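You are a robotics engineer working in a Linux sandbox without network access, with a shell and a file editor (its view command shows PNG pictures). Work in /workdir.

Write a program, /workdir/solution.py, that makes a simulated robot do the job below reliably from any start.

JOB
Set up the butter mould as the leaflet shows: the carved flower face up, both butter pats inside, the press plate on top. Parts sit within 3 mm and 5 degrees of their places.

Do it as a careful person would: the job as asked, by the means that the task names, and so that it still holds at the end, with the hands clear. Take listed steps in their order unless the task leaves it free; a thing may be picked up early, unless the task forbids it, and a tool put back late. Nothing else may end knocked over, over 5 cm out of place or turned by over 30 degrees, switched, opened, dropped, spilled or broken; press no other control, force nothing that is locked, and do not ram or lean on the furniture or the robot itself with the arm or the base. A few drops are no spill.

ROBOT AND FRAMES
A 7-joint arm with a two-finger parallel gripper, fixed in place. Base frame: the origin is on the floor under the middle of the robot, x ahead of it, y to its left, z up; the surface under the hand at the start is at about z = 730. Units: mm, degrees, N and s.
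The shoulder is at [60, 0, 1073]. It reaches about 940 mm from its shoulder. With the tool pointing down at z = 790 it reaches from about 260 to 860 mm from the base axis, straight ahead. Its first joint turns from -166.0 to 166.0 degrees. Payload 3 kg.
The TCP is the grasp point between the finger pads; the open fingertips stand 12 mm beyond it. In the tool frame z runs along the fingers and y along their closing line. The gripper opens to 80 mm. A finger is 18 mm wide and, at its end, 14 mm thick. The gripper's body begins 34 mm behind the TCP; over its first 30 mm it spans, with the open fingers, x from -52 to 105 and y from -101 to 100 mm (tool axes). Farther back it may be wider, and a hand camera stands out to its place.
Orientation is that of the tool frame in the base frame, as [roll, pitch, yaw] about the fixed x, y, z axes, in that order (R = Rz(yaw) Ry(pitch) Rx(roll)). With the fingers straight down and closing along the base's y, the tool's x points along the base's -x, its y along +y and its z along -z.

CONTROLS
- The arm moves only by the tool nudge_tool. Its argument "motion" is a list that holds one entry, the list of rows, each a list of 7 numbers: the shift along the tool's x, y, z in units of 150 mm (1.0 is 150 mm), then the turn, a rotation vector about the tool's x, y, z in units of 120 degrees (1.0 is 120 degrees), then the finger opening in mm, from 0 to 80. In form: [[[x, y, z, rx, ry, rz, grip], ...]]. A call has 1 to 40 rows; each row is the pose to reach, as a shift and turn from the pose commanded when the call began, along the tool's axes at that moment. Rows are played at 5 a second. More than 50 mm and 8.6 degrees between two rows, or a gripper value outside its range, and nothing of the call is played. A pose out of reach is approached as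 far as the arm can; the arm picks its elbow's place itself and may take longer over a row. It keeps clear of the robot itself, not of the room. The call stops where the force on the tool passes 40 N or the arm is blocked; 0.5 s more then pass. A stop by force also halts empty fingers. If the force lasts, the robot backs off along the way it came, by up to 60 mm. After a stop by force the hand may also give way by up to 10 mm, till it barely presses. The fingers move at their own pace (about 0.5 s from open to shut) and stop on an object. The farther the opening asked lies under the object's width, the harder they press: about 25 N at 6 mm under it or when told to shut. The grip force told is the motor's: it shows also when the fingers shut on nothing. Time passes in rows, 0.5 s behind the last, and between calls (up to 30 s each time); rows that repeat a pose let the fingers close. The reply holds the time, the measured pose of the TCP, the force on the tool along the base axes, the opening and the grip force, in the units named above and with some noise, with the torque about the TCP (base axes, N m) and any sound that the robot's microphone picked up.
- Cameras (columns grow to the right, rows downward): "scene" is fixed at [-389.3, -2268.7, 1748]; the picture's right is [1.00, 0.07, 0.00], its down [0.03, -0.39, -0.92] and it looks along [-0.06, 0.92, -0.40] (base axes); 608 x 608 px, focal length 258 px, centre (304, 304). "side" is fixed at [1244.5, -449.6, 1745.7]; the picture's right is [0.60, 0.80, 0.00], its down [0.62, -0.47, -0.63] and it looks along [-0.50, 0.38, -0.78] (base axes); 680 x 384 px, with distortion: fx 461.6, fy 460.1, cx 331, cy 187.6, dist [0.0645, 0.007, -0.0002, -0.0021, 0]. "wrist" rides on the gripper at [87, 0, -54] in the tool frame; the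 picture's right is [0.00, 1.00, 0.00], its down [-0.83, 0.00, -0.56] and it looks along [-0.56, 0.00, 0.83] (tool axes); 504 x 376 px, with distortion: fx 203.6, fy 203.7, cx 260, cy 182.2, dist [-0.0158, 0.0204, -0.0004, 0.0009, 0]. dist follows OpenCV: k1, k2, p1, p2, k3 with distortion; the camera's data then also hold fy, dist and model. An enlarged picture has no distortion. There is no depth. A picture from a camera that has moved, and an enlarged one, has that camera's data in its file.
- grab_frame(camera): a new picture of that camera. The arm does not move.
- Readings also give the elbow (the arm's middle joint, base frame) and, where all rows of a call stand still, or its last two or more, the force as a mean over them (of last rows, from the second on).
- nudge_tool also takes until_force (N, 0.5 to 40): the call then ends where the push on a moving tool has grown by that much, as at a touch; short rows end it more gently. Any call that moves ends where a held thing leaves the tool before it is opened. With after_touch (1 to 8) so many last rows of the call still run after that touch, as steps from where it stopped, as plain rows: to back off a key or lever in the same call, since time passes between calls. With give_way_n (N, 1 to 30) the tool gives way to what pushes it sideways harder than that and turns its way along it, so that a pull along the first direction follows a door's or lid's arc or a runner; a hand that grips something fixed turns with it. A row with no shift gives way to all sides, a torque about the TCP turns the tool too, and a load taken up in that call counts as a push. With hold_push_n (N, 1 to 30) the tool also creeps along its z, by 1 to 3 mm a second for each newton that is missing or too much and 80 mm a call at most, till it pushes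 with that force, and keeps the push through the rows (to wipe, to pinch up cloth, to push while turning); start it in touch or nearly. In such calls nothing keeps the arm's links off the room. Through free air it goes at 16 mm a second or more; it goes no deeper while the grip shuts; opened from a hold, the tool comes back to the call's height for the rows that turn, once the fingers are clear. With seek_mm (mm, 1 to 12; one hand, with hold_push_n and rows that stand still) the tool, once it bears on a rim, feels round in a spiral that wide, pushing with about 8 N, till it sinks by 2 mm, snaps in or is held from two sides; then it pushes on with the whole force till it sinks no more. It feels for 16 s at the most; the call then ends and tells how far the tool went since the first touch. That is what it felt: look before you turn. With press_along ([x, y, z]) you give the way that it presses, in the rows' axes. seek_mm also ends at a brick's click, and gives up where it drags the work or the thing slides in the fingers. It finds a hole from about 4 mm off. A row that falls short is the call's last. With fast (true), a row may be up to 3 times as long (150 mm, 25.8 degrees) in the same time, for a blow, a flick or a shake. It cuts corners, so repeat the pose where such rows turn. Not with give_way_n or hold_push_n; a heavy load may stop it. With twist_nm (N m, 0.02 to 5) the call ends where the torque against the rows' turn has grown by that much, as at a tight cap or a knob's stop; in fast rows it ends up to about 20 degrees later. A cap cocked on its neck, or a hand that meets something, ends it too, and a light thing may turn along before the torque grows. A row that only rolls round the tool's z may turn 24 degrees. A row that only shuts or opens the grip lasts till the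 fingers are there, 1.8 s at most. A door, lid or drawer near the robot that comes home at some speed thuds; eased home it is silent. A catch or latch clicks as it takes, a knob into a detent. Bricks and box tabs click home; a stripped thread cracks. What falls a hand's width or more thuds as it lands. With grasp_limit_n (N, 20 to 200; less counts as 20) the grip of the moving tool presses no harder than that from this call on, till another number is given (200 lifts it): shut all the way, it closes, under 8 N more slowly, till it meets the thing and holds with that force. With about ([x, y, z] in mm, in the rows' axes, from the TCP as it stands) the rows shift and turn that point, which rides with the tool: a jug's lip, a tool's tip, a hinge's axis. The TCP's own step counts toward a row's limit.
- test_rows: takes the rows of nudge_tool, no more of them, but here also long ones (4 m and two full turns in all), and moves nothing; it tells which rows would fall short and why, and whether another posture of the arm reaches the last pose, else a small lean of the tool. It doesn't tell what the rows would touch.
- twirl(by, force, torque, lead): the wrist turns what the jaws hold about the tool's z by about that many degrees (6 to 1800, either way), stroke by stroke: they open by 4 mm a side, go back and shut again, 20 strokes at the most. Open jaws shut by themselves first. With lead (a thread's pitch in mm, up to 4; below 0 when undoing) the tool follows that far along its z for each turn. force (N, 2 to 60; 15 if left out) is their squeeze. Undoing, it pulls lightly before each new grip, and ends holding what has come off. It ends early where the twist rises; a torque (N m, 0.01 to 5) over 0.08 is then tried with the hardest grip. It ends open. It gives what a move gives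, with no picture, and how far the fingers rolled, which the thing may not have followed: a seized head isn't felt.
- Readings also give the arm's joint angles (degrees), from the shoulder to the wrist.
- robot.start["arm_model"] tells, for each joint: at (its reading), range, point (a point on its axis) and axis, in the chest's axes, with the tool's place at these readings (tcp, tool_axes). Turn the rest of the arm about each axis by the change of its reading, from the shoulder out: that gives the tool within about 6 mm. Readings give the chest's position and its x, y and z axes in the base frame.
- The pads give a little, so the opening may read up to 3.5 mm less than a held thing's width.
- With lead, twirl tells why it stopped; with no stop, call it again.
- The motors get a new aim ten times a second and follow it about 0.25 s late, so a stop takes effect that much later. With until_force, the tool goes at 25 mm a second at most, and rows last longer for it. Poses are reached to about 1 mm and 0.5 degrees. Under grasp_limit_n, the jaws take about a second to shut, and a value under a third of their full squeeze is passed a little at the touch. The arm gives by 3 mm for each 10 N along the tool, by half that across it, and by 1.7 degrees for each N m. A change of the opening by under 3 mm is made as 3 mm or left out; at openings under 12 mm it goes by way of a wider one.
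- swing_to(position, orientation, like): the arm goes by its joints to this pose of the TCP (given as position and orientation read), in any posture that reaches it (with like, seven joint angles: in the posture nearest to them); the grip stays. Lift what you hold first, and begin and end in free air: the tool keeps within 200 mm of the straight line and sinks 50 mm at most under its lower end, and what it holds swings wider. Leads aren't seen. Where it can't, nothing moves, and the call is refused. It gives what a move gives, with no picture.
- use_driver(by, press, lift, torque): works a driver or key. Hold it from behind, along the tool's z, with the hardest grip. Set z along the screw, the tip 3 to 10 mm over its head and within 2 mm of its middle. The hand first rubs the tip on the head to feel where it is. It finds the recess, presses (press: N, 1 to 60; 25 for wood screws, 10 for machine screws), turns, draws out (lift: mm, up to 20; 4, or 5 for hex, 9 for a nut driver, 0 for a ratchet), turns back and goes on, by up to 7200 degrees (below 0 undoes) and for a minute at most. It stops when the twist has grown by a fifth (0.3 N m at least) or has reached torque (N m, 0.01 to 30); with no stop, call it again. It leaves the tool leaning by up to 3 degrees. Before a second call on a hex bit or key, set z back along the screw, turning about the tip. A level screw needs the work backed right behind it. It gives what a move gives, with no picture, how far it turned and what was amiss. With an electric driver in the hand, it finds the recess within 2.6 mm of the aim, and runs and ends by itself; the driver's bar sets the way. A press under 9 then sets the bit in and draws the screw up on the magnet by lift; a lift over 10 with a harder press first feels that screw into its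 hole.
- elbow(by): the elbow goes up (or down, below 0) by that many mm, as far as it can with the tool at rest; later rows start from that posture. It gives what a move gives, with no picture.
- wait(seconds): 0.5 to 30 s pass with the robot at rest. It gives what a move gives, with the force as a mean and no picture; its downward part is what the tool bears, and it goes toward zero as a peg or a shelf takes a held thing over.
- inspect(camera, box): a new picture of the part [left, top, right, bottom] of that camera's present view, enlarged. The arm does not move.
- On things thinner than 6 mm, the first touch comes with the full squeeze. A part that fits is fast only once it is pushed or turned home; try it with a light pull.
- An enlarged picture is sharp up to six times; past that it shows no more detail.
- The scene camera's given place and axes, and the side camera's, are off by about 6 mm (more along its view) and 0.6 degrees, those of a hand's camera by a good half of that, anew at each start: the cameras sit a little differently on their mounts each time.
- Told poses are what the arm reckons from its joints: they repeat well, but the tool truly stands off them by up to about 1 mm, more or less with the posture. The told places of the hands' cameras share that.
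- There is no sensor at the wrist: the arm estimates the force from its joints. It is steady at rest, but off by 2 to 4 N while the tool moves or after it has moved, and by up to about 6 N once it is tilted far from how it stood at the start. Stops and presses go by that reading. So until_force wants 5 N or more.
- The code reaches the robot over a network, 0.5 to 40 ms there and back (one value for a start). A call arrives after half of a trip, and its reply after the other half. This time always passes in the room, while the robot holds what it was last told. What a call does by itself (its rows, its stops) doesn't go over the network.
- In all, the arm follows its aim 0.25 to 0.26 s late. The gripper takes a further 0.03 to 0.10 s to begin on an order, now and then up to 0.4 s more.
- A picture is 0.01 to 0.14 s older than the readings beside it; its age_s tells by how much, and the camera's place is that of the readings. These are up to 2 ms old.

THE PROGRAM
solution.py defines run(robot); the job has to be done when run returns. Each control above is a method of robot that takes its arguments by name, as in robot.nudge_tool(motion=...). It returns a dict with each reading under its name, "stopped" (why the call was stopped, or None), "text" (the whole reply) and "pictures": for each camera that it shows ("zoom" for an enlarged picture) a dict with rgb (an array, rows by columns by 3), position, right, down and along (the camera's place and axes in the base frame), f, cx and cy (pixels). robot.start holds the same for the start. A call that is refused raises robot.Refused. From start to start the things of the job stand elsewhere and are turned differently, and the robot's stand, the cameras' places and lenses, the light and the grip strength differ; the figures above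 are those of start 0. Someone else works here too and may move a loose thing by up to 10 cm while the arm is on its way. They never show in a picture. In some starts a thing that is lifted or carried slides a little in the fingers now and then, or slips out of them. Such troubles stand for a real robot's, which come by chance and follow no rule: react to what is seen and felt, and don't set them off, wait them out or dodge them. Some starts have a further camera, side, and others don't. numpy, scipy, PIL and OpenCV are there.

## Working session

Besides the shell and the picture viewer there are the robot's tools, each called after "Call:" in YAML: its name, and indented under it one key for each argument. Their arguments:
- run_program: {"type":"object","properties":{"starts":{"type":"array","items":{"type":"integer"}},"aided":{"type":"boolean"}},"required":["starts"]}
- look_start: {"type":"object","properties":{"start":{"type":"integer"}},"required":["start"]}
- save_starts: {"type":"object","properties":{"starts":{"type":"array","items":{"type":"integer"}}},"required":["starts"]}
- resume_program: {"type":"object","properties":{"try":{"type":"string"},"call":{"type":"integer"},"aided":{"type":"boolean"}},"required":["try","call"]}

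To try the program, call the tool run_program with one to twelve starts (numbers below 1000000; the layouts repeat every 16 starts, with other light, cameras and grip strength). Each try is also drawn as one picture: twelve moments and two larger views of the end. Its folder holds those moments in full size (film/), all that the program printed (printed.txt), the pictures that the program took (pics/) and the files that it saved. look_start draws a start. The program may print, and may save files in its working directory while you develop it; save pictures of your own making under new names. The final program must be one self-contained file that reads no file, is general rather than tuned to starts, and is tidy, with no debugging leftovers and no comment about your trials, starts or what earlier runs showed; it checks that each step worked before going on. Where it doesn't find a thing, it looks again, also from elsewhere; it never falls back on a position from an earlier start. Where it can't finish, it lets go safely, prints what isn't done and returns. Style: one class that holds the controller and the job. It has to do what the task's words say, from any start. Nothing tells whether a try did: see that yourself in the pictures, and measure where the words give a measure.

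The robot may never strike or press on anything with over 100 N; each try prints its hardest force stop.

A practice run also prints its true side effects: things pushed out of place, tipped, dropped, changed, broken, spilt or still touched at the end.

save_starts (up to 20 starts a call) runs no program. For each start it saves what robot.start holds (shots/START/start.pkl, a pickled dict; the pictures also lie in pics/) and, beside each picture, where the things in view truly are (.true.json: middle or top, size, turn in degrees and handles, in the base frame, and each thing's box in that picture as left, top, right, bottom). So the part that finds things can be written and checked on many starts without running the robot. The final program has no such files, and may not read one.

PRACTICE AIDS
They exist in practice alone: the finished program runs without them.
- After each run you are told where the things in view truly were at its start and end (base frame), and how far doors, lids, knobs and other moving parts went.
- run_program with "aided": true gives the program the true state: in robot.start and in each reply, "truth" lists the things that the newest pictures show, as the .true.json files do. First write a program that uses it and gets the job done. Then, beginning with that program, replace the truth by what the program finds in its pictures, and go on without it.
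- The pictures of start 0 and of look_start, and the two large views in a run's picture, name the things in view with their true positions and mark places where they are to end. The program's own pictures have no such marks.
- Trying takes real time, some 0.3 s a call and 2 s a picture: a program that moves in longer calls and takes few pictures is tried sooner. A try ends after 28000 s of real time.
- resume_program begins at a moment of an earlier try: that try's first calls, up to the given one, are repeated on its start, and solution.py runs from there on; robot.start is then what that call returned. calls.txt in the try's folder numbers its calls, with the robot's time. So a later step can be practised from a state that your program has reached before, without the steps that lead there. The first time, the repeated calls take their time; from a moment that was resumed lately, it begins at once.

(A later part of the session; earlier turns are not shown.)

```bash
cd /workdir; sed -n 135,156p src/job.py; echo ......; sed -n 420,855p src/job.py
```

```text
        """Goes down to a pose at which a touch is due, and gently on a little past it."""
        if not self.feel(shift(z=min(5, self.aim[2, 3] - goal[2, 3])) @ goal):
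            self.move(goal, shift(z=-4) @ goal, stride=1.5, until_force=TOUCH)

    def outward(self):
        return unit((self.aim[:3, 3] - self.shoulder) * [1, 1, 0])

    def rise(self, height, stride=6):
        self.move(shift(z=height) @ self.aim, stride=stride)

    def set_opening(self, opening):
        self.opening = opening
        self.play([self.aim] * 4)

    def cross(self, target):
        """Goes over everything in the way to a pose, or to a safe height above it."""
        points = hand_points(round(max(self.gap, self.opening)), self.lens)
        if self.held:
            points = np.vstack([points, carry(self.grip, self.held.shape.skin)])
        way = np.array([self.aim, *route(self.aim, target, self.shoulder, 12)])
        ground = widened(self.ground(self.held), 20)
        np.maximum(ground.heights, 54, out=ground.heights)
......
        if not self.lacking():
            for view in chain(*scans.values()):
                add_depth(view, self.bodies())
                view.earlier = None
            self.earlier.update(scans)

    def scan_mould(self):
        """Scans the centre and follows the mould to where it stands. A part that is lacking may lie over it."""
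        for _ in range(2):
            views = self.scan(CENTRE)
            if self.see_mould(views[1::2]):
                return views
            self.see_mould(views[::2], far=True)
        if not self.lacking():
            raise RuntimeError("the mould was not found")
        return views

    def first_survey(self):
        """Finds the mould, the parts and the leaflet."""
        views = self.find_mould()
        scans = {zone: self.scan(zone) for zone in ZONES[:3]}
        self.discover(scans, fallen=False)
        self.find_leaflet([*views, *chain(*scans.values())])
        self.remember(scans)

    def survey(self, near):
        """Takes stock anew: at the mould, and then zone by zone, from a point outwards, until no part is lacking.

        A doubtful find counts only if no zone shows a better one.
        """
        scans = {CENTRE: self.scan_mould()}
        near = carry(inverse(self.board.pose), near)
        zones = sorted(ZONES, key=lambda zone: np.linalg.norm(near - zone) - zone[1])
        for zone in zones:
            scans[zone] = scans.get(zone) or self.scan(zone)
            self.check_loose(carry(self.board.pose, zone), scans[zone])
            self.discover(scans, least_support=PLAIN)
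            if zone == zones[0] and not self.check_built(scans[CENTRE][1::2]):
                self.discover(scans, least_support=PLAIN)
            if not self.lacking():
                break
        self.discover(scans)
        self.remember(scans)
        for part in self.loose("end"):
            if not part.racked:
                self.read_grain(part)

    def read_grain(self, part):
        """Looks at the face of a fallen end board, whose grain tells its width from its height."""
        middle = middle_of(part)
        roll, slant = max(product(range(-135, 91, 45), (20, 50)),
                          key=lambda way: abs(self.sight(middle, *way) @ part.pose[:3, 0]))
        self.face(middle, roll, 170, slant, 25 - slant)
        views = [self.look(part)]
        if self.confirm(part, views, (3, 3, 2, 2, 2, 2)) and not grain_agrees(views[0], part, self.bodies(part)):
            part.pose = quarter_turned(part)

    def check_loose(self, middle, views):
        """Measures the loose parts round a point anew, and forgets those that are no longer there."""
        for part in self.loose(*STEPS):
            if np.linalg.norm(middle_of(part) - middle) < 260 and not self.on_mould(part):
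                there = self.confirm(part, views, (3, 3, 2, 2, 2, 3))
                if there:
                    self.level(part, views)
                elif there is False:
                    self.forget(part)

    def check_built(self, views):
        """Checks each part on the mould that others don't cover. Returns whether all of them are still there."""
        built, count = sorted(filter(self.on_mould, self.parts), key=step_of, reverse=True), len(self.parts)
        for part in built:
            if part.seat is None or all(other.kind != COVERED_BY.get(part.kind) for other in built):
                self.check_part(part, views)
        return len(self.parts) == count

    def check_mould(self):
        """Looks the mould over from three sides."""
        views = self.scan_mould()
        self.check_built(views[1::2])
        self.remember({CENTRE: views})

    def check_part(self, part, views):
        """Measures a part that was put in its seat, and notes whether it sits there."""
        place, others = part.pose, self.bodies(part)
        there = self.confirm(part, views, (2, 2, 1.5, 2, 2, 2))
        if there is False or there and part.support < 0.75:
            found = identify(part.kind, views, [place], (6, 6, 6, 7, 7, 6), others)
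            if found and (not there or found.support > max(part.support + 0.05, 0.82)):
                part.pose, part.support = found.pose, found.support
            elif not there:
                self.forget(part)
        self.note_seat(part)
        part.checks += 1

    def see_grip(self, view):
        """Measures how the held part lies in the hand."""
        part, others = self.held, self.bodies(self.held)
        shape, spreads = part.shape, np.array([(1.2, 0.6, 1.2, 0.4, 1.2, 0.4), (6, 0.6, 6, 0.4, 10, 0.4)])
        if part.kind == "press":
            spreads[:, [3, 5]] = 1.5
        if part.kind == "pat":
            spreads[0] = 4, 0.6, 4, 0.03, 0.03, 0.4
            give = np.abs(self.grip[1, :3]) * (self.width - self.gap - 0.3) / 2
            shape = make_shape(shape.bounds + [give, -give], bevel=shape.bevel)
        fits = [fit([view], shape, self.tool @ self.grip, spread, others, self.tool) for spread in spreads]
        found = fits[1] if fits[1].support > fits[0].support + 0.05 else fits[0]
        if found.support < 0.5:
            raise RuntimeError(f"the {NAMES[part.kind]} could not be made out in the hand")
        part.pose, self.grip = found.pose, inverse(self.tool) @ found.pose

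    def true_seat(self, kind, seat, view):
        """A seat's pose, fitted to the side boards where a view shows them."""
        nominal = self.sole.pose @ STEPS[kind][seat]
        if kind in ("flower", "side"):
            return nominal
        along = [STEPS[kind][seat][0, 3]] if kind in ("end", "clamp") else [-59.5, 59.5]
        meant, seen = [], []
        for board in self.seated("side"):
            others = self.bodies(board)
            found = fit([view], board.shape, board.pose, (0.7, 0.7, 0.3, 0.5, 0.1, 0.3), others)
            if found.support < 0.6:
                found = fit([view], board.shape, board.pose, (0.7, 0.5, 0.3, 1.3, 0.1, 0.3), others, board.pose)
            if found.points > 60 and found.support < 0.45:
                raise RuntimeError("a side board is out of place")
            points = [(x * STEPS["side"][board.seat][0, 0], 0, 76) for x in along]
            meant += list(carry(board.pose, points))
            seen += list(carry(found.pose, points))
        meant, seen = (np.array(points)[:, :2] @ [1, 1j] for points in (meant, seen))
        angle = np.angle(np.vdot(meant - meant.mean(), seen - seen.mean()), deg=True)
        return (shift(seen.mean().real, seen.mean().imag) @ turn("z", angle)
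                @ shift(-meant.mean().real, -meant.mean().imag) @ nominal)

    def see_work(self, seat):
        """Measures the held part and its seat in one picture. Returns the seat's pose; None if the mould has gone."""
        self.held.pose = self.tool @ self.grip
        view = self.look(self.held, self.sole)
        self.see_grip(view)
        return self.true_seat(self.held.kind, seat, view) if self.see_mould([view]) else None

    def seek_mould(self):
        """Looks for the mould from higher up, with a part in the hand."""
        views = []
        self.rise(80, stride=15)
        for back in (0, 90):
            self.cross(pose(-back * self.outward()) @ self.aim)
            self.held.pose = self.tool @ self.grip
            views.append(self.look())
        if not self.see_mould(views, far=True):
            raise RuntimeError("the mould is no longer where it was")

    # ------------------------------------------------------------ taking and putting down

    def plan(self, part, targets):
        return plan_transfer(part, targets, self.ground(part), self.shoulder, self.lens, self.failed_tools)

    def look_closely(self, part, tool):
        """Measures a part from above a pose of the tool. If it fits much worse than before, it has been moved."""
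        self.opening = 80.0
        self.travel(shift(z=corners_of(part)[:, 2].max() + 55 - tool[2, 3]) @ tool)
        views, before = [self.look(part)], part.support
        if not self.confirm(part, views, (4, 4, 2, 3, 3, 3)) or part.support < 0.75 * before:
            self.lose(part, "is no longer where it was")
        if part.kind == "pat" and not self.on_mould(part):
            found = best_fit(part.kind, views, [part.pose], (1.5, 1.5, 1, 1, 1, 1), self.bodies(part))
            part.pose = found.pose if found else part.pose
        self.level(part, views)

    def pick(self, part, plan, targets):
        """Looks at a part from close by, takes it and lifts it. Returns the plan as carried out, if one is left."""
        name = NAMES[part.kind]
        for _ in range(3):
            self.look_closely(part, plan.tool)
            earlier, plan = plan, self.plan(part, targets)
            if not plan:
                return None
            if (apart(earlier.tool, plan.tool) < (25, 20)).all():
                break
        away = way_out(plan.tool[:3, 1])
        above = pose((corners_of(part)[:, 2].max() + 30 - plan.tool[2, 3]) * away) @ plan.tool
        if apart(earlier.tool, plan.tool)[1] > 20:
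            self.cross(above)
        self.set_opening(plan.opening)
        self.failed_tools.append(plan.tool)
        if self.feel(above, plan.tool) and apart(self.tool, plan.tool)[0] > 2.5:
            raise RuntimeError(f"the hand met something on its way to the {name}")
        self.set_opening(plan.width - (SOFT_SQUEEZE if part.kind == "pat" else FIRM_SQUEEZE))
        if not -4 < self.gap - plan.width < 3:
            self.set_opening(plan.opening)
            raise RuntimeError(f"the fingers missed the {name}")
        self.failed_tools.pop()
        self.grip = from_step(to_step(inverse(self.tool) @ plan.tool) * [1, 0, 1, 0, 1, 0]) @ inverse(plan.grip)
        self.held, self.width, part.racked, part.aside = part, plan.width, False, False
        self.move(pose(18 * away) @ self.aim, stride=4)
        return plan

    def let_go(self, opening):
        """Opens the fingers, draws them out from under the part if need be, and lifts the hand."""
        part, self.held = self.held, None
        part.pose = self.tool @ self.grip
        self.set_opening(opening)
        retreat = np.array([self.aim @ shift(z=-back) for back in range(0, 61, 5)])
        free = headroom(height_map(self.board.pose, [part]), retreat, hand_points(opening, self.lens)) > -3
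        if not free[0]:
            self.move(retreat[min(free.argmax() + 1, 12) if free.any() else -1], stride=6)
        self.rise(max(corners_of(part)[:, 2].max() + 20 - self.aim[2, 3], 2))
        self.opening = 80.0
        self.rise(45, stride=15)

    def set_down(self, target, release):
        """Stands the held part on a free spot and checks that it stays there."""
        part = self.held
        self.travel(shift(z=25) @ target @ inverse(self.grip))
        part.pose = self.tool @ self.grip
        self.see_grip(self.look(part))
        if not self.feel(shift(z=15) @ target @ inverse(self.grip)):
            self.land(target @ inverse(self.grip))
        self.let_go(release)
        part.aside = True
        views = [self.look(part)]
        if not self.confirm(part, views, (4, 4, 3, 3, 3, 4)):
            self.lose(part, "did not stay where it was put")
        self.level(part, views)

    def carry_aside(self, part, stances):
        """Takes a part to a free spot in one of some stances. Returns whether there was a way."""
        targets = handy_places(part, stances, self.ground(part), self.shoulder, self.lens)
        plan = self.plan(part, targets)
        plan = plan and self.pick(part, plan, targets)
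        if plan:
            self.set_down(plan.target, plan.release)
        return plan is not None

    def slide(self, part, target=None):
        """Slides a low part with the fingertips, to a target or into the open. Returns whether there was a way."""
        for looked in (False, True):
            plan = plan_slide(part, self.ground(part), self.shoulder, self.lens, target)
            if not plan:
                return False
            if not looked:
                self.look_closely(part, plan.way[0])
        self.set_opening(plan.opening)
        if self.feel(*(shift(z=height) @ plan.way[0] for height in (25, 2.5))):
            raise RuntimeError(f"the hand met something on its way to the {NAMES[part.kind]}")
        for stretch in ([plan.way[0]] * 6, *np.array_split(plan.way, len(plan.way) // 20 + 1)):
            self.play(shift(z=self.aim[2, 3] - plan.way[0][2, 3]) @ stretch, press_along=(-self.aim[2, :3]).tolist(),
                      hold_push_n=SOFT_PUSH if part.kind == "pat" else FIRM_PUSH)
            if not -6 < plan.way[0][2, 3] - self.tool[2, 3] < plan.sinking + 6:
                break
        self.rise(20 + plan.sinking)
        self.opening = 80.0
        self.rise(50, stride=15)
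        views = [self.look(*(Record(shape=part.shape, pose=place) for place in plan.places))]
        found = identify(part.kind, views, plan.places, (8, 8, 1, 1, 1, 6), self.bodies(part))
        if not found:
            self.lose(part, "was not seen after sliding it")
        part.pose, part.support = found.pose, found.support
        self.level(part, views)
        return True

    def make_way(self, part):
        """Brings a part that can't go straight to its seat one step nearer to that."""
        choices = [] if part.aside and upright(part) else [[np.eye(4)]]
        if len(next_stances(part)) > 1:
            choices.append(next_stances(part))
        if not upright(part) and not part.aside:
            choices.append([stance_of(part)])
        if any(self.carry_aside(part, stances) for stances in choices) or self.slide(part):
            return
        for other in sorted(self.loose(*STEPS), key=lambda other: distance_between(part, other)):
            if 0 < distance_between(part, other) < 170 and not other.racked and not other.aside:
                if self.carry_aside(other, [stance_of(other)]) or self.slide(other):
                    return
        self.lose(part, "can't be taken as it lies")

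    def free_hand(self):
        """Puts down what is held, or opens the fingers a little, and lifts the hand."""
        part = self.held
        if not part:
            self.set_opening(min(self.gap + 8, 80))
            self.rise(max(TABLE_HEIGHT + 170 - self.aim[2, 3], 5), stride=10)
            return
        part.pose = self.tool @ self.grip
        ground = self.ground(part)
        places = spare_places(part, [stance_of(part)], ground, self.shoulder)
        plan = best_placing(part.shape, inverse(self.grip)[None], 0, self.width, places, with_margins(ground),
                            self.shoulder, self.lens)
        if np.isfinite(plan.cost):
            self.set_down(plan.target, plan.release)
        else:
            self.feel(shift(z=TABLE_HEIGHT - self.aim[2, 3]) @ self.aim)
            self.let_go(min(self.width + 8, 80))

    # ------------------------------------------------------------ building

    def seat_targets(self, kind, seat):
        lift = shift(z=PAT_FALL if kind == "pat" else 0)
        return [lift @ self.sole.pose @ STEPS[kind][seat] @ turned for turned in alike(kind)]

    def choose(self, kind):
        """The next part of a kind, its seat and the plan to take it there, such that the other is served well too."""
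        loose, seats = self.loose(kind), self.open_seats(kind)
        if not loose:
            raise RuntimeError(f"no {NAMES[kind]} was found")
        plans = {(index, seat): self.plan(part, self.seat_targets(kind, seat)) if upright(part) else None
                 for (index, part), seat in product(enumerate(loose), seats)}
        costs = {pair: plan.cost if plan else 100 for pair, plan in plans.items()}
        pairs = min((list(enumerate(order)) for order in permutations(seats, len(loose))),
                    key=lambda pairs: sum(costs[pair] for pair in pairs))
        index, seat = min(pairs, key=lambda pair: (not self.on_mould(loose[pair[0]]), costs[pair]))
        return loose[index], seat, plans[index, seat]

    def insert(self, plan, seat):
        """Works the held part into its seat and lowers it; backs out and tries anew where it catches."""
        part, kind = self.held, self.held.kind
        turned = min(alike(kind), key=lambda turned: apart(self.sole.pose @ STEPS[kind][seat] @ turned, plan.target)[1])
        place = None
        for attempt in range(6):
            way = [at @ turned for at in way_in(kind, attempt)]
            above = shift(z=max(32 - ENTRIES[kind][1][0][2], 15)) @ way[0]
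            if place is None:
                self.cross(self.sole.pose @ STEPS[kind][seat] @ above @ inverse(self.grip))
                place = self.see_work(seat)
            if place is None:
                self.seek_mould()
                continue
            for at in (above, way[0]):
                if place is not None and not self.feel(place @ at @ inverse(self.grip)):
                    place = self.see_work(seat)
            if place is not None and not self.feel(*(place @ at @ inverse(self.grip) for at in way), force=2 * TOUCH):
                place = self.see_work(seat)
                entered = place is not None and (apart(place @ way[-1], part.pose) < 2.8).all()
                if entered and self.lower(place @ turned, seat, plan.release):
                    return
            depth = (self.sole.pose @ STEPS[kind][seat] @ above - self.aim @ self.grip)[2, 3]
            self.rise(max(depth, 3), stride=4)
        raise RuntimeError(f"the {NAMES[kind]} would not go in")

    def guide_down(self, goal, seat):
        """Takes an end board down its grooves in stages, each time away from a side board that it makes lean.

        Returns the tool's goal, so corrected.
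        """
        for height in (52, 32, 14):
            if self.feel(shift(z=height) @ goal):
                break
            place, middle = self.see_work(seat), self.sole.pose @ STEPS["end"][seat]
            if place is not None:
                lean = 2 * (inverse(middle) @ place)[1, 3] / SHAPES["side"].bounds[1, 2]
                goal = pose(-lean * (height + 18) * middle[:3, 1]) @ goal
        return goal

    def lower(self, place, seat, release):
        """Lowers the held part to a place, a pat as far as the fingers can follow. Returns whether it got there."""
        if self.held.kind == "pat":
            tool = levelled(place, place[:3, 3]) @ inverse(self.grip)
            ground = widened(self.ground(self.held), 1)
            goal = shift(z=1.5 - headroom(ground, tool, hand_points(release, self.lens))) @ tool
            self.feel(goal)
        else:
            way = (place - self.aim @ self.grip)[:3, 3]
            goal = pose(way - CREEP * self.outward() if self.held.kind == "press" else way * UP) @ self.aim
            self.land(self.guide_down(goal, seat) if self.held.kind == "end" else goal)
        return self.tool[2, 3] - goal[2, 3] < 2.5

    def check_placed(self, part, seat):
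        """Looks whether a part sits in its seat."""
        part.pose = self.seat_pose(part, seat)
        self.check_mould()
        if part.seat is None:
            raise RuntimeError(f"the {NAMES[part.kind]} does not sit in its place")

    def advance(self, kind):
        """Puts one more part of a kind in its place, or makes way for that."""
        for part, seat in product(self.loose(kind), self.open_seats(kind)):
            place = self.seat_pose(part, seat)
            sunk = kind == "pat" and abs(middle_of(part)[2] - carry(place, part.shape.middle)[2]) < 2.5
            if sunk and upright(part) and self.misfit(part, seat)[0] < 29 and self.slide(part, place):
                return self.check_placed(part, seat)
        for part in sorted(filter(self.on_mould, self.parts), key=step_of, reverse=True):
            if part.kind != kind and (part.seat is None or (kind, part.kind) == ("side", "end")):
                part.seat = None
                self.make_way(part)
                return self.check_mould()
        part, seat, plan = self.choose(kind)
        plan = plan and self.pick(part, plan, self.seat_targets(kind, seat))
        if not plan:
            return self.make_way(part)
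        self.insert(plan, seat)
        self.let_go(plan.release)
        return self.check_placed(part, seat)

    def undone(self):
        return [kind for kind in STEPS if self.open_seats(kind)]

    def build(self, near):
        """Takes stock and does the steps that are left."""
        if not self.sole:
            self.first_survey()
        if self.lacking() or near is not None:
            self.survey(self.tool[:3, 3] if near is None else near)
        for _ in range(30):
            if not self.undone():
                return
            self.advance(self.undone()[0])
        raise RuntimeError("the work makes no headway")

    def work(self):
        """Does the job, going on after setbacks, and leaves the hand empty and clear."""
        near = None
        for _ in range(PATIENCE):
            try:
                if self.held or self.aim[2, 3] < TABLE_HEIGHT + 165:
                    self.free_hand()
                self.build(near)
                break
            except (RuntimeError, self.robot.Refused) as setback:
                print(f"Setback: {setback}.")
                near = self.tool[:3, 3]
        self.withdraw()
        if self.undone():
            print("Not done:", ", ".join(NAMES[kind] for kind in self.undone()))
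        else:
            print("The butter mould is set up.")

    def withdraw(self):
        for _ in range(3):
            try:
                self.free_hand()
                if not self.held:
                    return
            except (RuntimeError, self.robot.Refused) as setback:
                print(f"Setback: {setback}.")


def run(robot):
    ButterMould(robot).work()
```

```bash
cd /workdir; sed -n 150,225p runs/038_start3018/log.txt | grep -v "^      fit" | cut -c1-230; echo; sed -n 160,176p runs/038_start3012/log.txt | cut -c1-230
```

```text
> pick flower   t=133 call=66 cpu=85
    play 13 [148.15  98.45  95.86] err [ 0.02  0.09 -0.36] gap=80.1 g=0.1 F=[0.9, -1.0, -0.7] str=604 J=[-12, 42, 9, 93, -8, 46, -88] 
    play 5 u [148.1   98.36  68.66] err [ 0.02  0.09 -0.35] gap=80.1 g=0.1 F=[0.3, 0.4, -0.3] str=606 J=[-12, 45, 8, 92, -9, 44, -88] 
< plan cost=2.92 grip=[ 0.  0. 14.  0.  0.  0.] w=54 open=78.0 rel=66 target=[ -0.   0.  30.  -0.  -0. 180.]
    play 4 [148.1   98.36  68.66] err [ 0.02  0.06 -0.25] gap=80.1 g=0.1 F=[0.3, 0.4, -0.3] str=606 J=[-12, 45, 8, 92, -9, 44, -88] 
    play 11 u [148.    98.07  12.86] err [0.03 0.13 0.45] gap=80.1 g=0.1 F=[0.6, -2.7, -0.1] str=614 J=[-12, 52, 8, 90, -10, 39, -88] 
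    play 4 [148.1   98.17  13.06] err [ 0.12 -0.01  0.11] gap=55.8 g=6.6 F=[1.4, 0.6, -0.9] str=614 J=[-12, 52, 8, 90, -10, 39, -88] stopped in row 1: the force on the tool passed its limit at 
! pick: RuntimeError('the arm was stopped: stopped in row 1: the force on the tool passed its limit at 40 N (the readings are from after the stop); the commanded pose is now the measured one')
! advance: RuntimeError('the arm was stopped: stopped in row 1: the force on the tool passed its limit at 40 N (the readings are from after the stop); the commanded pose is now the measured one')
! build: RuntimeError('the arm was stopped: stopped in row 1: the force on the tool passed its limit at 40 N (the readings are from after the stop); the commanded pose is now the measured one')
> free_hand t=145 call=72 cpu=85
    play 4 [148.1   98.17  13.06] err [ 0. -0.  0.] gap=63.6 g=0.1 F=[1.4, 0.6, -0.9] str=614 J=[-12, 52, 8, 90, -10, 39, -88] 
    play 15 [148.08  98.27 159.96] err [-0.29  0.41 -0.4 ] gap=63.6 g=0.1 F=[0.4, -0.4, 0.0] str=604 J=[-13, 36, 10, 93, -8, 52, -89] 
> build  t=150 call=74 cpu=85
> survey  t=150 call=74 cpu=85
    play 20 [-25.84 -39.38 291.55] err [-0.6  -0.72 -0.27] gap=80.1 g=0.2 F=[1.2, 0.1, -0.6] str=503 J=[14, 5, -2, 118, 0, 57, 73] 
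    play 1 [-26.74 -38.68 291.55] err [-0.15  0.33 -0.27] gap=80.1 g=0.0 F=[0.3, -1.7, 0.0] str=504 J=[14, 5, -2, 118, 0, 57, 73] 
    play 12 [ 12.24 -52.03 291.42] err [ 0.1   0.27 -0.17] gap=80.1 g=0.1 F=[0.7, 0.4, 0.5] str=484 J=[9, 2, -1, 123, 0, 56, -16] 
    play 1 [ 12.24 -52.03 291.32] err [ 0.1   0.27 -0.07] gap=80.1 g=0.1 F=[0.7, 0.3, 0.5] str=484 J=[9, 2, -1, 123, 0, 56, -16] 
    play 13 [ 26.69  -8.94 290.75] err [0.33 0.02 0.33] gap=80.1 g=0.0 F=[-0.3, 1.8, 1.2] str=523 J=[4, 8, 2, 114, 0, 58, -113] 
    play 1 [ 26.59  -9.04 290.95] err [0.19 0.06 0.13] gap=80.1 g=0.0 F=[-0.3, 1.8, 1.2] str=523 J=[4, 8, 2, 114, 0, 58, -113] 
    play 20 [181.97 -21.84 290.96] err [-0.51 -0.06 -0.18] gap=80.1 g=0.0 F=[0.3, -0.4, 1.7] str=516 J=[2, 7, -12, 116, 2, 57, 22] 
    play 7 [239.57 -26.43 291.27] err [-0.6   0.21 -0.47] gap=80.1 g=0.0 F=[0.6, 0.2, 0.2] str=523 J=[2, 9, -17, 114, 3, 58, 70] 
    play 1 [239.27 -26.43 291.37] err [-0.3   0.22 -0.57] gap=80.1 g=0.1 F=[0.6, 0.2, 0.2] str=523 J=[2, 9, -17, 114, 3, 58, 70] 
    play 12 [268.12 -55.57 291.05] err [-0.1   0.1  -0.27] gap=80.1 g=0.1 F=[2.4, -0.2, -1.1] str=504 J=[-4, 5, -14, 118, 2, 57, -17] 
    play 1 [268.12 -55.47 291.05] err [-0.2   0.11 -0.27] gap=80.1 g=0.1 F=[2.5, -0.3, -1.1] str=504 J=[-4, 5, -14, 118, 2, 57, -17] 
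    play 13 [299.77 -23.82 290.88] err [-0.12  0.05 -0.07] gap=80.1 g=0.2 F=[0.5, -0.7, -0.3] str=543 J=[-12, 12, -8, 109, 2, 59, -114] 
    play 1 [299.77 -23.92 290.98] err [-0.12  0.15 -0.17] gap=80.1 g=0.0 F=[0.5, -0.6, -0.2] str=543 J=[-12, 12, -8, 109, 2, 59, -114] 
< survey 
   side [-254.99   37.33    1.99   -0.01   -0.13   -0.1 ] seat=None racked=True
   side [-254.84   93.43    1.85    0.11   -0.27   -0.18] seat=None racked=True
   end [-262.16  -65.12    2.08   -0.07    0.02    0.12] seat=None racked=True
   end [-318.27  -64.93    1.95    0.05    0.15    0.2 ] seat=None racked=True
   pat [ 147.88 -126.45   -0.48    0.05   -0.     -7.74] seat=None racked=False
   pat [250.89  72.2   -0.31   0.03  -0.04  88.66] seat=None racked=False
   clamp [ 273.98  -53.57   -0.41    0.01    0.07 -175.36] seat=None racked=False
   clamp [386.4  -38.31  -4.32   6.01   6.19  98.94] seat=None racked=False
   flower [147.89  99.05  -0.29  -0.    -0.09 178.28] seat=None racked=False
   press [372.04  81.69  -0.29   0.04  -0.05  79.01] seat=None racked=False
> advance flower t=182 call=96 cpu=88
< plan cost=3.01 grip=[  0.   0.  14.   0.   0. 180.] w=54 open=78.0 rel=66 target=[-0. -0. 30.  0. -0. -0.]
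> pick flower   t=182 call=96 cpu=88
    play 20 [179.44  73.5  136.04] err [0.02 0.15 0.34] gap=80.1 g=0.1 F=[1.3, -0.6, 0.1] str=583 J=[13, 37, -24, 98, 19, 48, 34] 
    play 5 [147.48  98.48  95.06] err [ 0.38 -0.5   0.67] gap=80.1 g=0.1 F=[1.4, -0.7, -0.7] str=605 J=[18, 46, -28, 92, 26, 49, 72] 
    play 5 u [147.88  98.6   68.76] err [-0.01 -0.39 -0.04] gap=80.1 g=0.1 F=[0.2, 0.2, 0.8] str=607 J=[-3, 45, -2, 92, 2, 43, 86] 
< plan cost=3.01 grip=[  0.   0.  14.   0.   0. 180.] w=54 open=78.0 rel=66 target=[-0. -0. 30.  0. -0. -0.]
    play 4 [147.88  98.6   68.86] err [-0.01 -0.27 -0.13] gap=80.1 g=0.0 F=[0.2, 0.1, 0.8] str=607 J=[-3, 45, -2, 92, 2, 43, 86] 
    play 11 u [148.59  99.15  13.96] err [ 0.29  0.59 -0.25] gap=80.1 g=0.0 F=[1.4, -0.1, 1.4] str=615 J=[-3, 51, -2, 90, 3, 39, 85] 
    play 4 [148.49  99.15  13.86] err [ 0.31  0.41 -0.08] gap=53.4 g=41.5 F=[1.7, -0.3, 1.5] str=615 J=[-3, 51, -2, 90, 3, 39, 85] 
    play 5 [148.49  99.03  31.56] err [0.21 0.19 0.25] gap=46.4 g=0.2 F=[-0.6, 1.3, -0.2] str=612 J=[-3, 49, -2, 90, 3, 40, 85] stopped in row 6: the held thing left the tool; the commande
! pick: RuntimeError('the flower plate slipped out of the fingers')
! advance: RuntimeError('the flower plate slipped out of the fingers')
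! build: RuntimeError('the flower plate slipped out of the fingers')
> free_hand t=202 call=105 cpu=89
    play 4 [148.49  99.03  31.56] err [-0. -0.  0.] gap=54.4 g=0.1 F=[-0.6, 1.3, -0.2] str=612 J=[-3, 49, -2, 90, 3, 40, 85] 
    play 13 [148.37  98.62 159.96] err [ 0.09 -0.3   0.  ] gap=54.4 g=0.1 F=[-1.9, -1.4, -0.7] str=605 J=[-2, 36, -4, 92, 3, 52, 85] 
> build  t=207 call=107 cpu=89

< plan cost=3.18 grip=[ -7.   0.  14.   0.   0. 180.] w=54 open=78.0 rel=66 target=[ 0.  0. 30.  0. -0. -0.]
> pick flower   t=134 call=69 cpu=84
    play 15 [176.49  79.72 101.98] err [0.73 0.04 0.34] gap=80.1 g=0.0 F=[3.0, -0.9, -1.9] str=682 J=[-6, 57, 5, 64, -4, 59, -88] 
    play 6 u [175.99  80.35  69.18] err [ 0.21 -0.34  0.28] gap=80.1 g=0.1 F=[2.6, -0.9, -0.6] str=684 J=[-6, 60, 4, 63, -5, 56, -88] 
      fit#79 flower v [22] [183.05  79.76   1.25   0.32  -0.04  -2.85] d [ 0.32 -0.38  0.81 -0.09 -0.05  0.11] s=0.99 e=0.06 n=127
      fit#80 flower v [22] [182.73  79.8    0.45   0.41   0.02  -2.84] d [-0.31  0.02  0.01  0.    0.01  0.01] s=1.00 e=0.25 n=110
< plan cost=3.18 grip=[ -7.   0.  14.   0.   0. 180.] w=54 open=78.0 rel=66 target=[ 0.  0. 30.  0. -0. -0.]
    play 4 [175.99  80.35  69.28] err [ 0.15 -0.23  0.09] gap=80.1 g=0.0 F=[2.6, -0.8, -0.5] str=684 J=[-6, 60, 4, 63, -5, 56, -88] 
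    play 11 u [175.49  79.85  14.37] err [-0.25  0.22  0.08] gap=80.1 g=0.0 F=[3.0, 1.1, -1.9] str=692 J=[-5, 67, 4, 59, -5, 54, -88] 
    play 4 [175.59  79.64  14.57] err [-0.06  0.35 -0.15] gap=53.5 g=28.4 F=[2.4, 1.4, -0.7] str=692 J=[-5, 67, 4, 59, -5, 54, -88] stopped in row 1: the force on the tool passed its limit at 
! pick: RuntimeError('the arm was stopped: stopped in row 1: the force on the tool passed its limit at 40 N (the readings are from after the stop); the commanded pose is now the measured one')
! advance: RuntimeError('the arm was stopped: stopped in row 1: the force on the tool passed its limit at 40 N (the readings are from after the stop); the commanded pose is now the measured one')
! build: RuntimeError('the arm was stopped: stopped in row 1: the force on the tool passed its limit at 40 N (the readings are from after the stop); the commanded pose is now the measured one')
> free_hand t=146 call=75 cpu=84
    play 4 [175.59  79.74  14.77] err [-0.  -0.1 -0.2] gap=61.2 g=0.0 F=[1.5, 1.1, -1.0] str=692 J=[-5, 67, 4, 59, -5, 54, -88] 
    play 15 [175.3   78.3  160.97] err [-0.28  0.34  0.1 ] gap=61.2 g=0.2 F=[3.2, -0.7, -0.3] str=683 J=[-6, 52, 5, 64, -5, 64, -88] 
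> build  t=152 call=77 cpu=84
```

```bash
cd /workdir; sed -n 955,980p runs/038_start3018/log.txt | cut -c1-200; echo ...; sed -n 1030,1140p runs/038_start3018/log.txt | grep -v "^      fit" | grep -v "play 1 " | cut -c1-200 | tail -50; echo ...;  sed -n 1210,1226p runs/038_start3018/log.txt | cut -c1-200
```

```text
< misfit end [1.21 0.4 ]
> advance pat t=920 call=485 cpu=210
< plan cost=2.32 grip=[ 0.   0.  40.5  0.   0.  90. ] w=49 open=73.0 rel=61 target=[26.55  0.11 70.   -0.    0.   -0.  ]
< plan cost=2.34 grip=[ 0.   0.  40.5  0.   0.  90. ] w=49 open=73.0 rel=61 target=[-26.45   0.11  70.    -0.     0.    -0.  ]
< plan cost=2.58 grip=[  0.    0.   40.5  -0.   -0.  -90. ] w=49 open=73.0 rel=61 target=[ 26.55   0.11  70.     0.     0.   180.  ]
< plan cost=2.60 grip=[  0.    0.   40.5  -0.   -0.  -90. ] w=49 open=73.0 rel=61 target=[-26.45   0.11  70.     0.     0.   180.  ]
> pick pat   t=920 call=485 cpu=212
    play 17 [ 148.62 -125.24  154.8 ] err [-0.63 -0.4  -0.23] gap=80.1 g=0.1 F=[1.2, -0.3, 0.1] str=381 J=[6, 4, -13, 144, 2, 32, -1] 
    play 10 u [ 148.12 -125.99   96.91] err [-0.09 -0.07  0.35] gap=80.1 g=0.1 F=[1.1, -0.7, 0.7] str=381 J=[8, 13, -14, 143, 7, 24, -5] 
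      fit#356 pat v [141] [ 147.74 -126.55    0.61   -0.09    0.17   -7.76] d [-0.12 -0.08  0.35  0.16  0.09 -0.18] s=0.99 e=0.02 n=72
      fit#357 pat v [141] [ 147.74 -126.55    0.62   -0.08    0.17   -7.76] d [-0.   -0.    0.01  0.02  0.   -0.  ] s=0.99 e=0.02 n=72
      fit#358 pat v [141] [ 147.84 -125.76   -0.17   -0.02    0.29   82.25] d [ 0.8   0.   -0.78  0.    0.11  0.  ] s=0.99 e=0.35 n=72
      fit#359 pat v [141] [ 147.81 -126.36    0.25   -0.25    0.08   -7.79] d [ 0.02  0.26  0.    0.    0.   -0.03] s=0.99 e=0.08 n=72
< plan cost=2.32 grip=[ 0.   0.  40.5  0.   0.  90. ] w=49 open=73.0 rel=61 target=[26.55  0.11 70.   -0.    0.   -0.  ]
    play 4 [ 148.12 -125.99   97.01] err [-0.06 -0.05  0.15] gap=72.9 g=0.0 F=[1.1, -0.7, 0.7] str=381 J=[8, 13, -14, 143, 7, 24, -5] 
    play 11 u [ 148.02 -126.23   40.91] err [ 0.03 -0.14 -0.16] gap=72.9 g=0.1 F=[0.9, -1.0, 1.8] str=390 J=[4, 23, -9, 142, 14, 16, -10] 
    play 4 [ 147.92 -126.23   41.01] err [ 0.03  0.   -0.21] gap=45.6 g=37.2 F=[1.1, -1.1, 1.2] str=389 J=[4, 23, -9, 142, 14, 16, -10] stopped in row 5: the held thing left the tool; the commande
! pick: RuntimeError('the arm was stopped: stopped in row 5: the held thing left the tool; the commanded pose is now the measured one')
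! advance: RuntimeError('the arm was stopped: stopped in row 5: the held thing left the tool; the commanded pose is now the measured one')
! build: RuntimeError('the arm was stopped: stopped in row 5: the held thing left the tool; the commanded pose is now the measured one')
> free_hand t=938 call=491 cpu=213
    play 4 [ 147.92 -126.23   41.01] err [0. 0. 0.] gap=53.4 g=0.0 F=[0.9, -1.1, 1.8] str=389 J=[4, 23, -9, 142, 14, 16, -10] 
    play 12 [ 148.03 -125.82  160.11] err [0.11 0.08 0.4 ] gap=53.4 g=0.0 F=[0.2, 0.0, 1.2] str=382 J=[8, 4, -15, 144, 2, 33, -1] 
> build  t=942 call=493 cpu=213
> survey  t=942 call=493 cpu=213
    play 8 [-26.64 -38.55 291.34] err [-0.19  0.19  0.03] gap=80.1 g=0.0 F=[0.0, -0.7, 0.0] str=504 J=[19, 5, -7, 118, 1, 57, 72] 
...
    play 4 u [ 26.29   0.47 109.15] err [-0.3  -0.03  0.37] gap=47.3 g=8.3 F=[2.2, -1.1, 1.1] str=505 J=[11, 26, -5, 118, 4, 35, 4] 
< lower True [  26.33    0.59   68.86    0.04    0.14 -179.92]
< insert held at [  26.33    0.59   68.86    0.04    0.14 -179.92]
> let_go  t=1005 call=533 cpu=220
    play 4 [ 26.09   0.57 109.25] err [-0.31  0.18  0.16] gap=61.2 g=0.2 F=[-1.3, -0.1, 1.7] str=506 J=[11, 27, -5, 118, 4, 36, 3] 
    play 4 [ 26.18   0.41 131.05] err [-0.02  0.03 -0.09] gap=61.2 g=0.1 F=[1.6, -1.2, 1.5] str=506 J=[11, 24, -5, 118, 3, 38, 4] 
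    play 3 [ 26.96   0.29 176.55] err [ 0.19 -0.78 -0.57] gap=80.1 g=0.0 F=[1.0, -0.5, 0.9] str=507 J=[11, 19, -5, 117, 3, 43, 4] 
> check_placed pat 0 t=1010 call=536 cpu=220
> check_mould t=1010 call=536 cpu=220
    play 9 [-26.69 -39.39 291.9 ] err [-0.09  0.02 -0.17] gap=80.1 g=0.1 F=[0.2, 0.0, -0.1] str=503 J=[21, 5, -9, 118, 1, 57, 72] 
    play 12 [ 12.21 -52.09 291.84] err [-0.17  0.14 -0.07] gap=80.1 g=0.0 F=[1.0, 0.8, 1.9] str=485 J=[16, 2, -8, 123, 0, 56, -16] 
    play 13 [ 26.91  -9.19 291.16] err [0.64 0.08 0.53] gap=80.1 g=0.1 F=[0.6, -0.3, 2.1] str=523 J=[10, 8, -4, 114, 1, 58, -114] 
< misfit pat [1.64 1.45]
< misfit clamp [0.52 0.93]
< misfit clamp [0.9  1.51]
< misfit end [5.92 9.03]
< misfit end [1.01 0.98]
> advance end t=1022 call=548 cpu=222
< plan none
> make_way end t=1022 call=548 cpu=223
> carry_aside end  t=1022 call=548 cpu=223
< plan none
< carry_aside False
> slide end t=1022 call=548 cpu=228
< slide False [69.3  -2.9  35.4  -1.79 -8.82  0.73]
> carry_aside pat  t=1022 call=548 cpu=228
< plan cost=0.30 grip=[  0.   0.  20.   0.   0. 180.] w=50 open=74.0 rel=62 target=[ 389.36 -279.98   -8.99   -0.13   -0.26 -134.98]
> pick pat   t=1022 call=548 cpu=228
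    play 7 [ 148.13 -125.99  155.12] err [ 0.73 -0.04 -0.53] gap=80.1 g=0.0 F=[0.3, -0.3, 2.2] str=381 J=[4, 4, -11, 144, 2, 32, -91] 
    play 10 u [ 148.32 -126.22   97.52] err [ 0.92 -0.07 -0.05] gap=80.1 g=0.0 F=[0.0, 0.2, 3.2] str=381 J=[3, 13, -9, 144, 5, 24, -94] 
< plan cost=0.30 grip=[  0.   0.  20.   0.   0. 180.] w=50 open=74.0 rel=62 target=[ 389.36 -279.98   -8.99   -0.13   -0.26 -134.98]
    play 4 [ 148.32 -126.22   97.62] err [ 0.65 -0.05 -0.14] gap=74.0 g=0.1 F=[0.1, 0.2, 3.1] str=381 J=[3, 13, -10, 144, 5, 24, -94] 
    play 14 u [ 148.1  -125.22   20.62] err [ 0.53 -0.8  -0.16] gap=74.0 g=0.0 F=[-1.6, -0.4, 1.4] str=396 J=[1, 26, -6, 140, 12, 14, -99] 
    play 4 [ 148.2  -125.01   20.82] err [ 0.45 -0.77 -0.31] gap=48.1 g=9.5 F=[-0.4, -0.2, 4.2] str=396 J=[1, 26, -6, 140, 12, 14, -99] 
    play 5 [ 148.11 -125.24   38.92] err [ 0.25 -0.23 -0.32] gap=48.1 g=9.7 F=[0.8, 0.0, -0.5] str=391 J=[2, 23, -8, 141, 11, 16, -98] 
< pick gap=48.1 at [525.17 -57.57 739.74   0.    -0.   -97.38]
> set_down   t=1044 call=555 cpu=229
    play 20 [ 342.37 -251.37   93.87] err [ 1.04  0.34 -0.57] gap=48.1 g=9.0 F=[0.5, 0.1, 0.1] str=337 J=[4, 11, -37, 151, 18, 21, -29] 
    play 4 [ 388.43 -280.63   93.77] err [ 0.81 -0.06 -0.37] gap=48.1 g=8.9 F=[0.4, -0.1, -0.7] str=345 J=[1, 13, -41, 150, 23, 22, -15] 
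    play 10 u [ 388.72 -280.45   36.37] err [0.31 0.01 0.  ] gap=48.1 g=9.2 F=[0.3, -0.8, 1.1] str=355 J=[-10, 24, -26, 146, 39, 16, -27] 
    play 2 u [ 388.61 -281.59   26.97] err [ 0.64 -0.2  -0.64] gap=48.1 g=8.8 F=[0.5, -1.2, 1.4] str=356 J=[-12, 25, -24, 146, 42, 15, -30] 
    play 2 u [ 389.21 -280.43   16.67] err [-0.63  0.22 -0.34] gap=48.1 g=9.0 F=[1.8, 1.3, 1.8] str=360 J=[-14, 27, -21, 144, 44, 14, -31] 
    play 7 u [ 388.91 -281.25   11.57] err [ 0.15 -0.14 -4.24] gap=48.1 g=9.6 F=[1.2, -0.1, 2.8] str=362 J=[-15, 28, -20, 144, 44, 14, -32] stopped in row 7: the force on the tool changed by as much a
> let_go  t=1059 call=563 cpu=229
    play 4 [ 388.91 -281.25   11.57] err [0. 0. 0.] gap=62.1 g=0.0 F=[1.4, -0.4, 2.6] str=362 J=[-15, 28, -20, 144, 44, 14, -32] 
    play 7 [ 388.42 -281.18   52.97] err [0.42 0.29 0.29] gap=62.1 g=0.1 F=[0.8, -0.8, 1.5] str=350 J=[-8, 20, -30, 147, 35, 18, -24] 
    play 3 [ 388.83 -280.61   97.77] err [-0.27  0.2   0.4 ] gap=80.1 g=0.0 F=[0.0, 0.6, 0.7] str=344 J=[1, 12, -41, 150, 21, 22, -14] 
< carry_aside True
> advance end t=1064 call=567 cpu=230
< plan none
...
   clamp [ 84.   0.  60.   0.  -0. 180.] seat=0 racked=False
   end [59.5 -0.  30.   0.   0.  -0. ] seat=0 racked=False
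> advance pat t=1105 call=594 cpu=243
< plan cost=2.56 grip=[  0.    0.   40.5   0.    0.  180. ] w=50 open=74.0 rel=62 target=[-26.52   0.1   70.     0.     0.    -0.  ]
> pick pat   t=1105 call=594 cpu=243
    play 19 [ 389.43 -279.91   96.79] err [ 0.32 -0.3   0.83] gap=80.1 g=0.1 F=[0.9, -1.0, 2.9] str=345 J=[0, 12, -40, 150, 21, 22, -14] 
    play 2 u [ 389.44 -279.55   88.39] err [ 0.04 -0.02  0.15] gap=80.1 g=0.2 F=[-0.2, 0.2, 0.0] str=346 J=[-2, 14, -38, 149, 24, 21, -17] 
      fit#441 pat v [174] [ 389.67 -279.81   -8.59    0.42    0.04 -134.67] d [-0.15  0.07 -0.13 -0.08  0.44  0.09] s=0.99 e=0.05 n=72
      fit#442 pat v [174] [ 389.68 -279.8    -8.59    0.46    0.07 -134.67] d [-0.01 -0.   -0.   -0.01  0.04  0.  ] s=0.99 e=0.05 n=72
      fit#443 pat v [174] [ 388.93 -280.6    -7.93    0.24   -0.14  -44.79] d [ 0.03 -1.09  0.66 -0.05  0.06 -0.12] s=0.92 e=0.31 n=72
      fit#444 pat v [174] [ 389.56 -279.99   -8.46   -0.06   -0.27 -134.7 ] d [ 0.05  0.02 -0.   -0.    0.   -0.03] s=0.99 e=0.05 n=72
< plan cost=2.56 grip=[  0.    0.   40.5   0.    0.  180. ] w=50 open=74.0 rel=62 target=[-26.52   0.1   70.     0.     0.    -0.  ]
    play 4 [ 389.44 -279.65   88.39] err [ 0.1  -0.08  0.1 ] gap=74.0 g=0.0 F=[-0.1, 0.1, 0.0] str=346 J=[-2, 14, -38, 149, 24, 21, -17] 
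    play 11 u [ 389.48 -279.35   32.09] err [-0.31  0.38 -0.06] gap=74.0 g=0.0 F=[0.1, -0.7, 2.2] str=357 J=[-12, 24, -24, 146, 39, 15, -28] 
    play 4 [ 389.38 -279.35   32.39] err [-0.15  0.34 -0.34] gap=47.4 g=2.6 F=[0.6, -0.2, 0.9] str=357 J=[-12, 24, -24, 146, 39, 15, -28] stopped in row 5: the held thing left the tool; the commande
! pick: RuntimeError('the arm was stopped: stopped in row 5: the held thing left the tool; the commanded pose is now the measured one')
! advance: RuntimeError('the arm was stopped: stopped in row 5: the held thing left the tool; the commanded pose is now the measured one')
```

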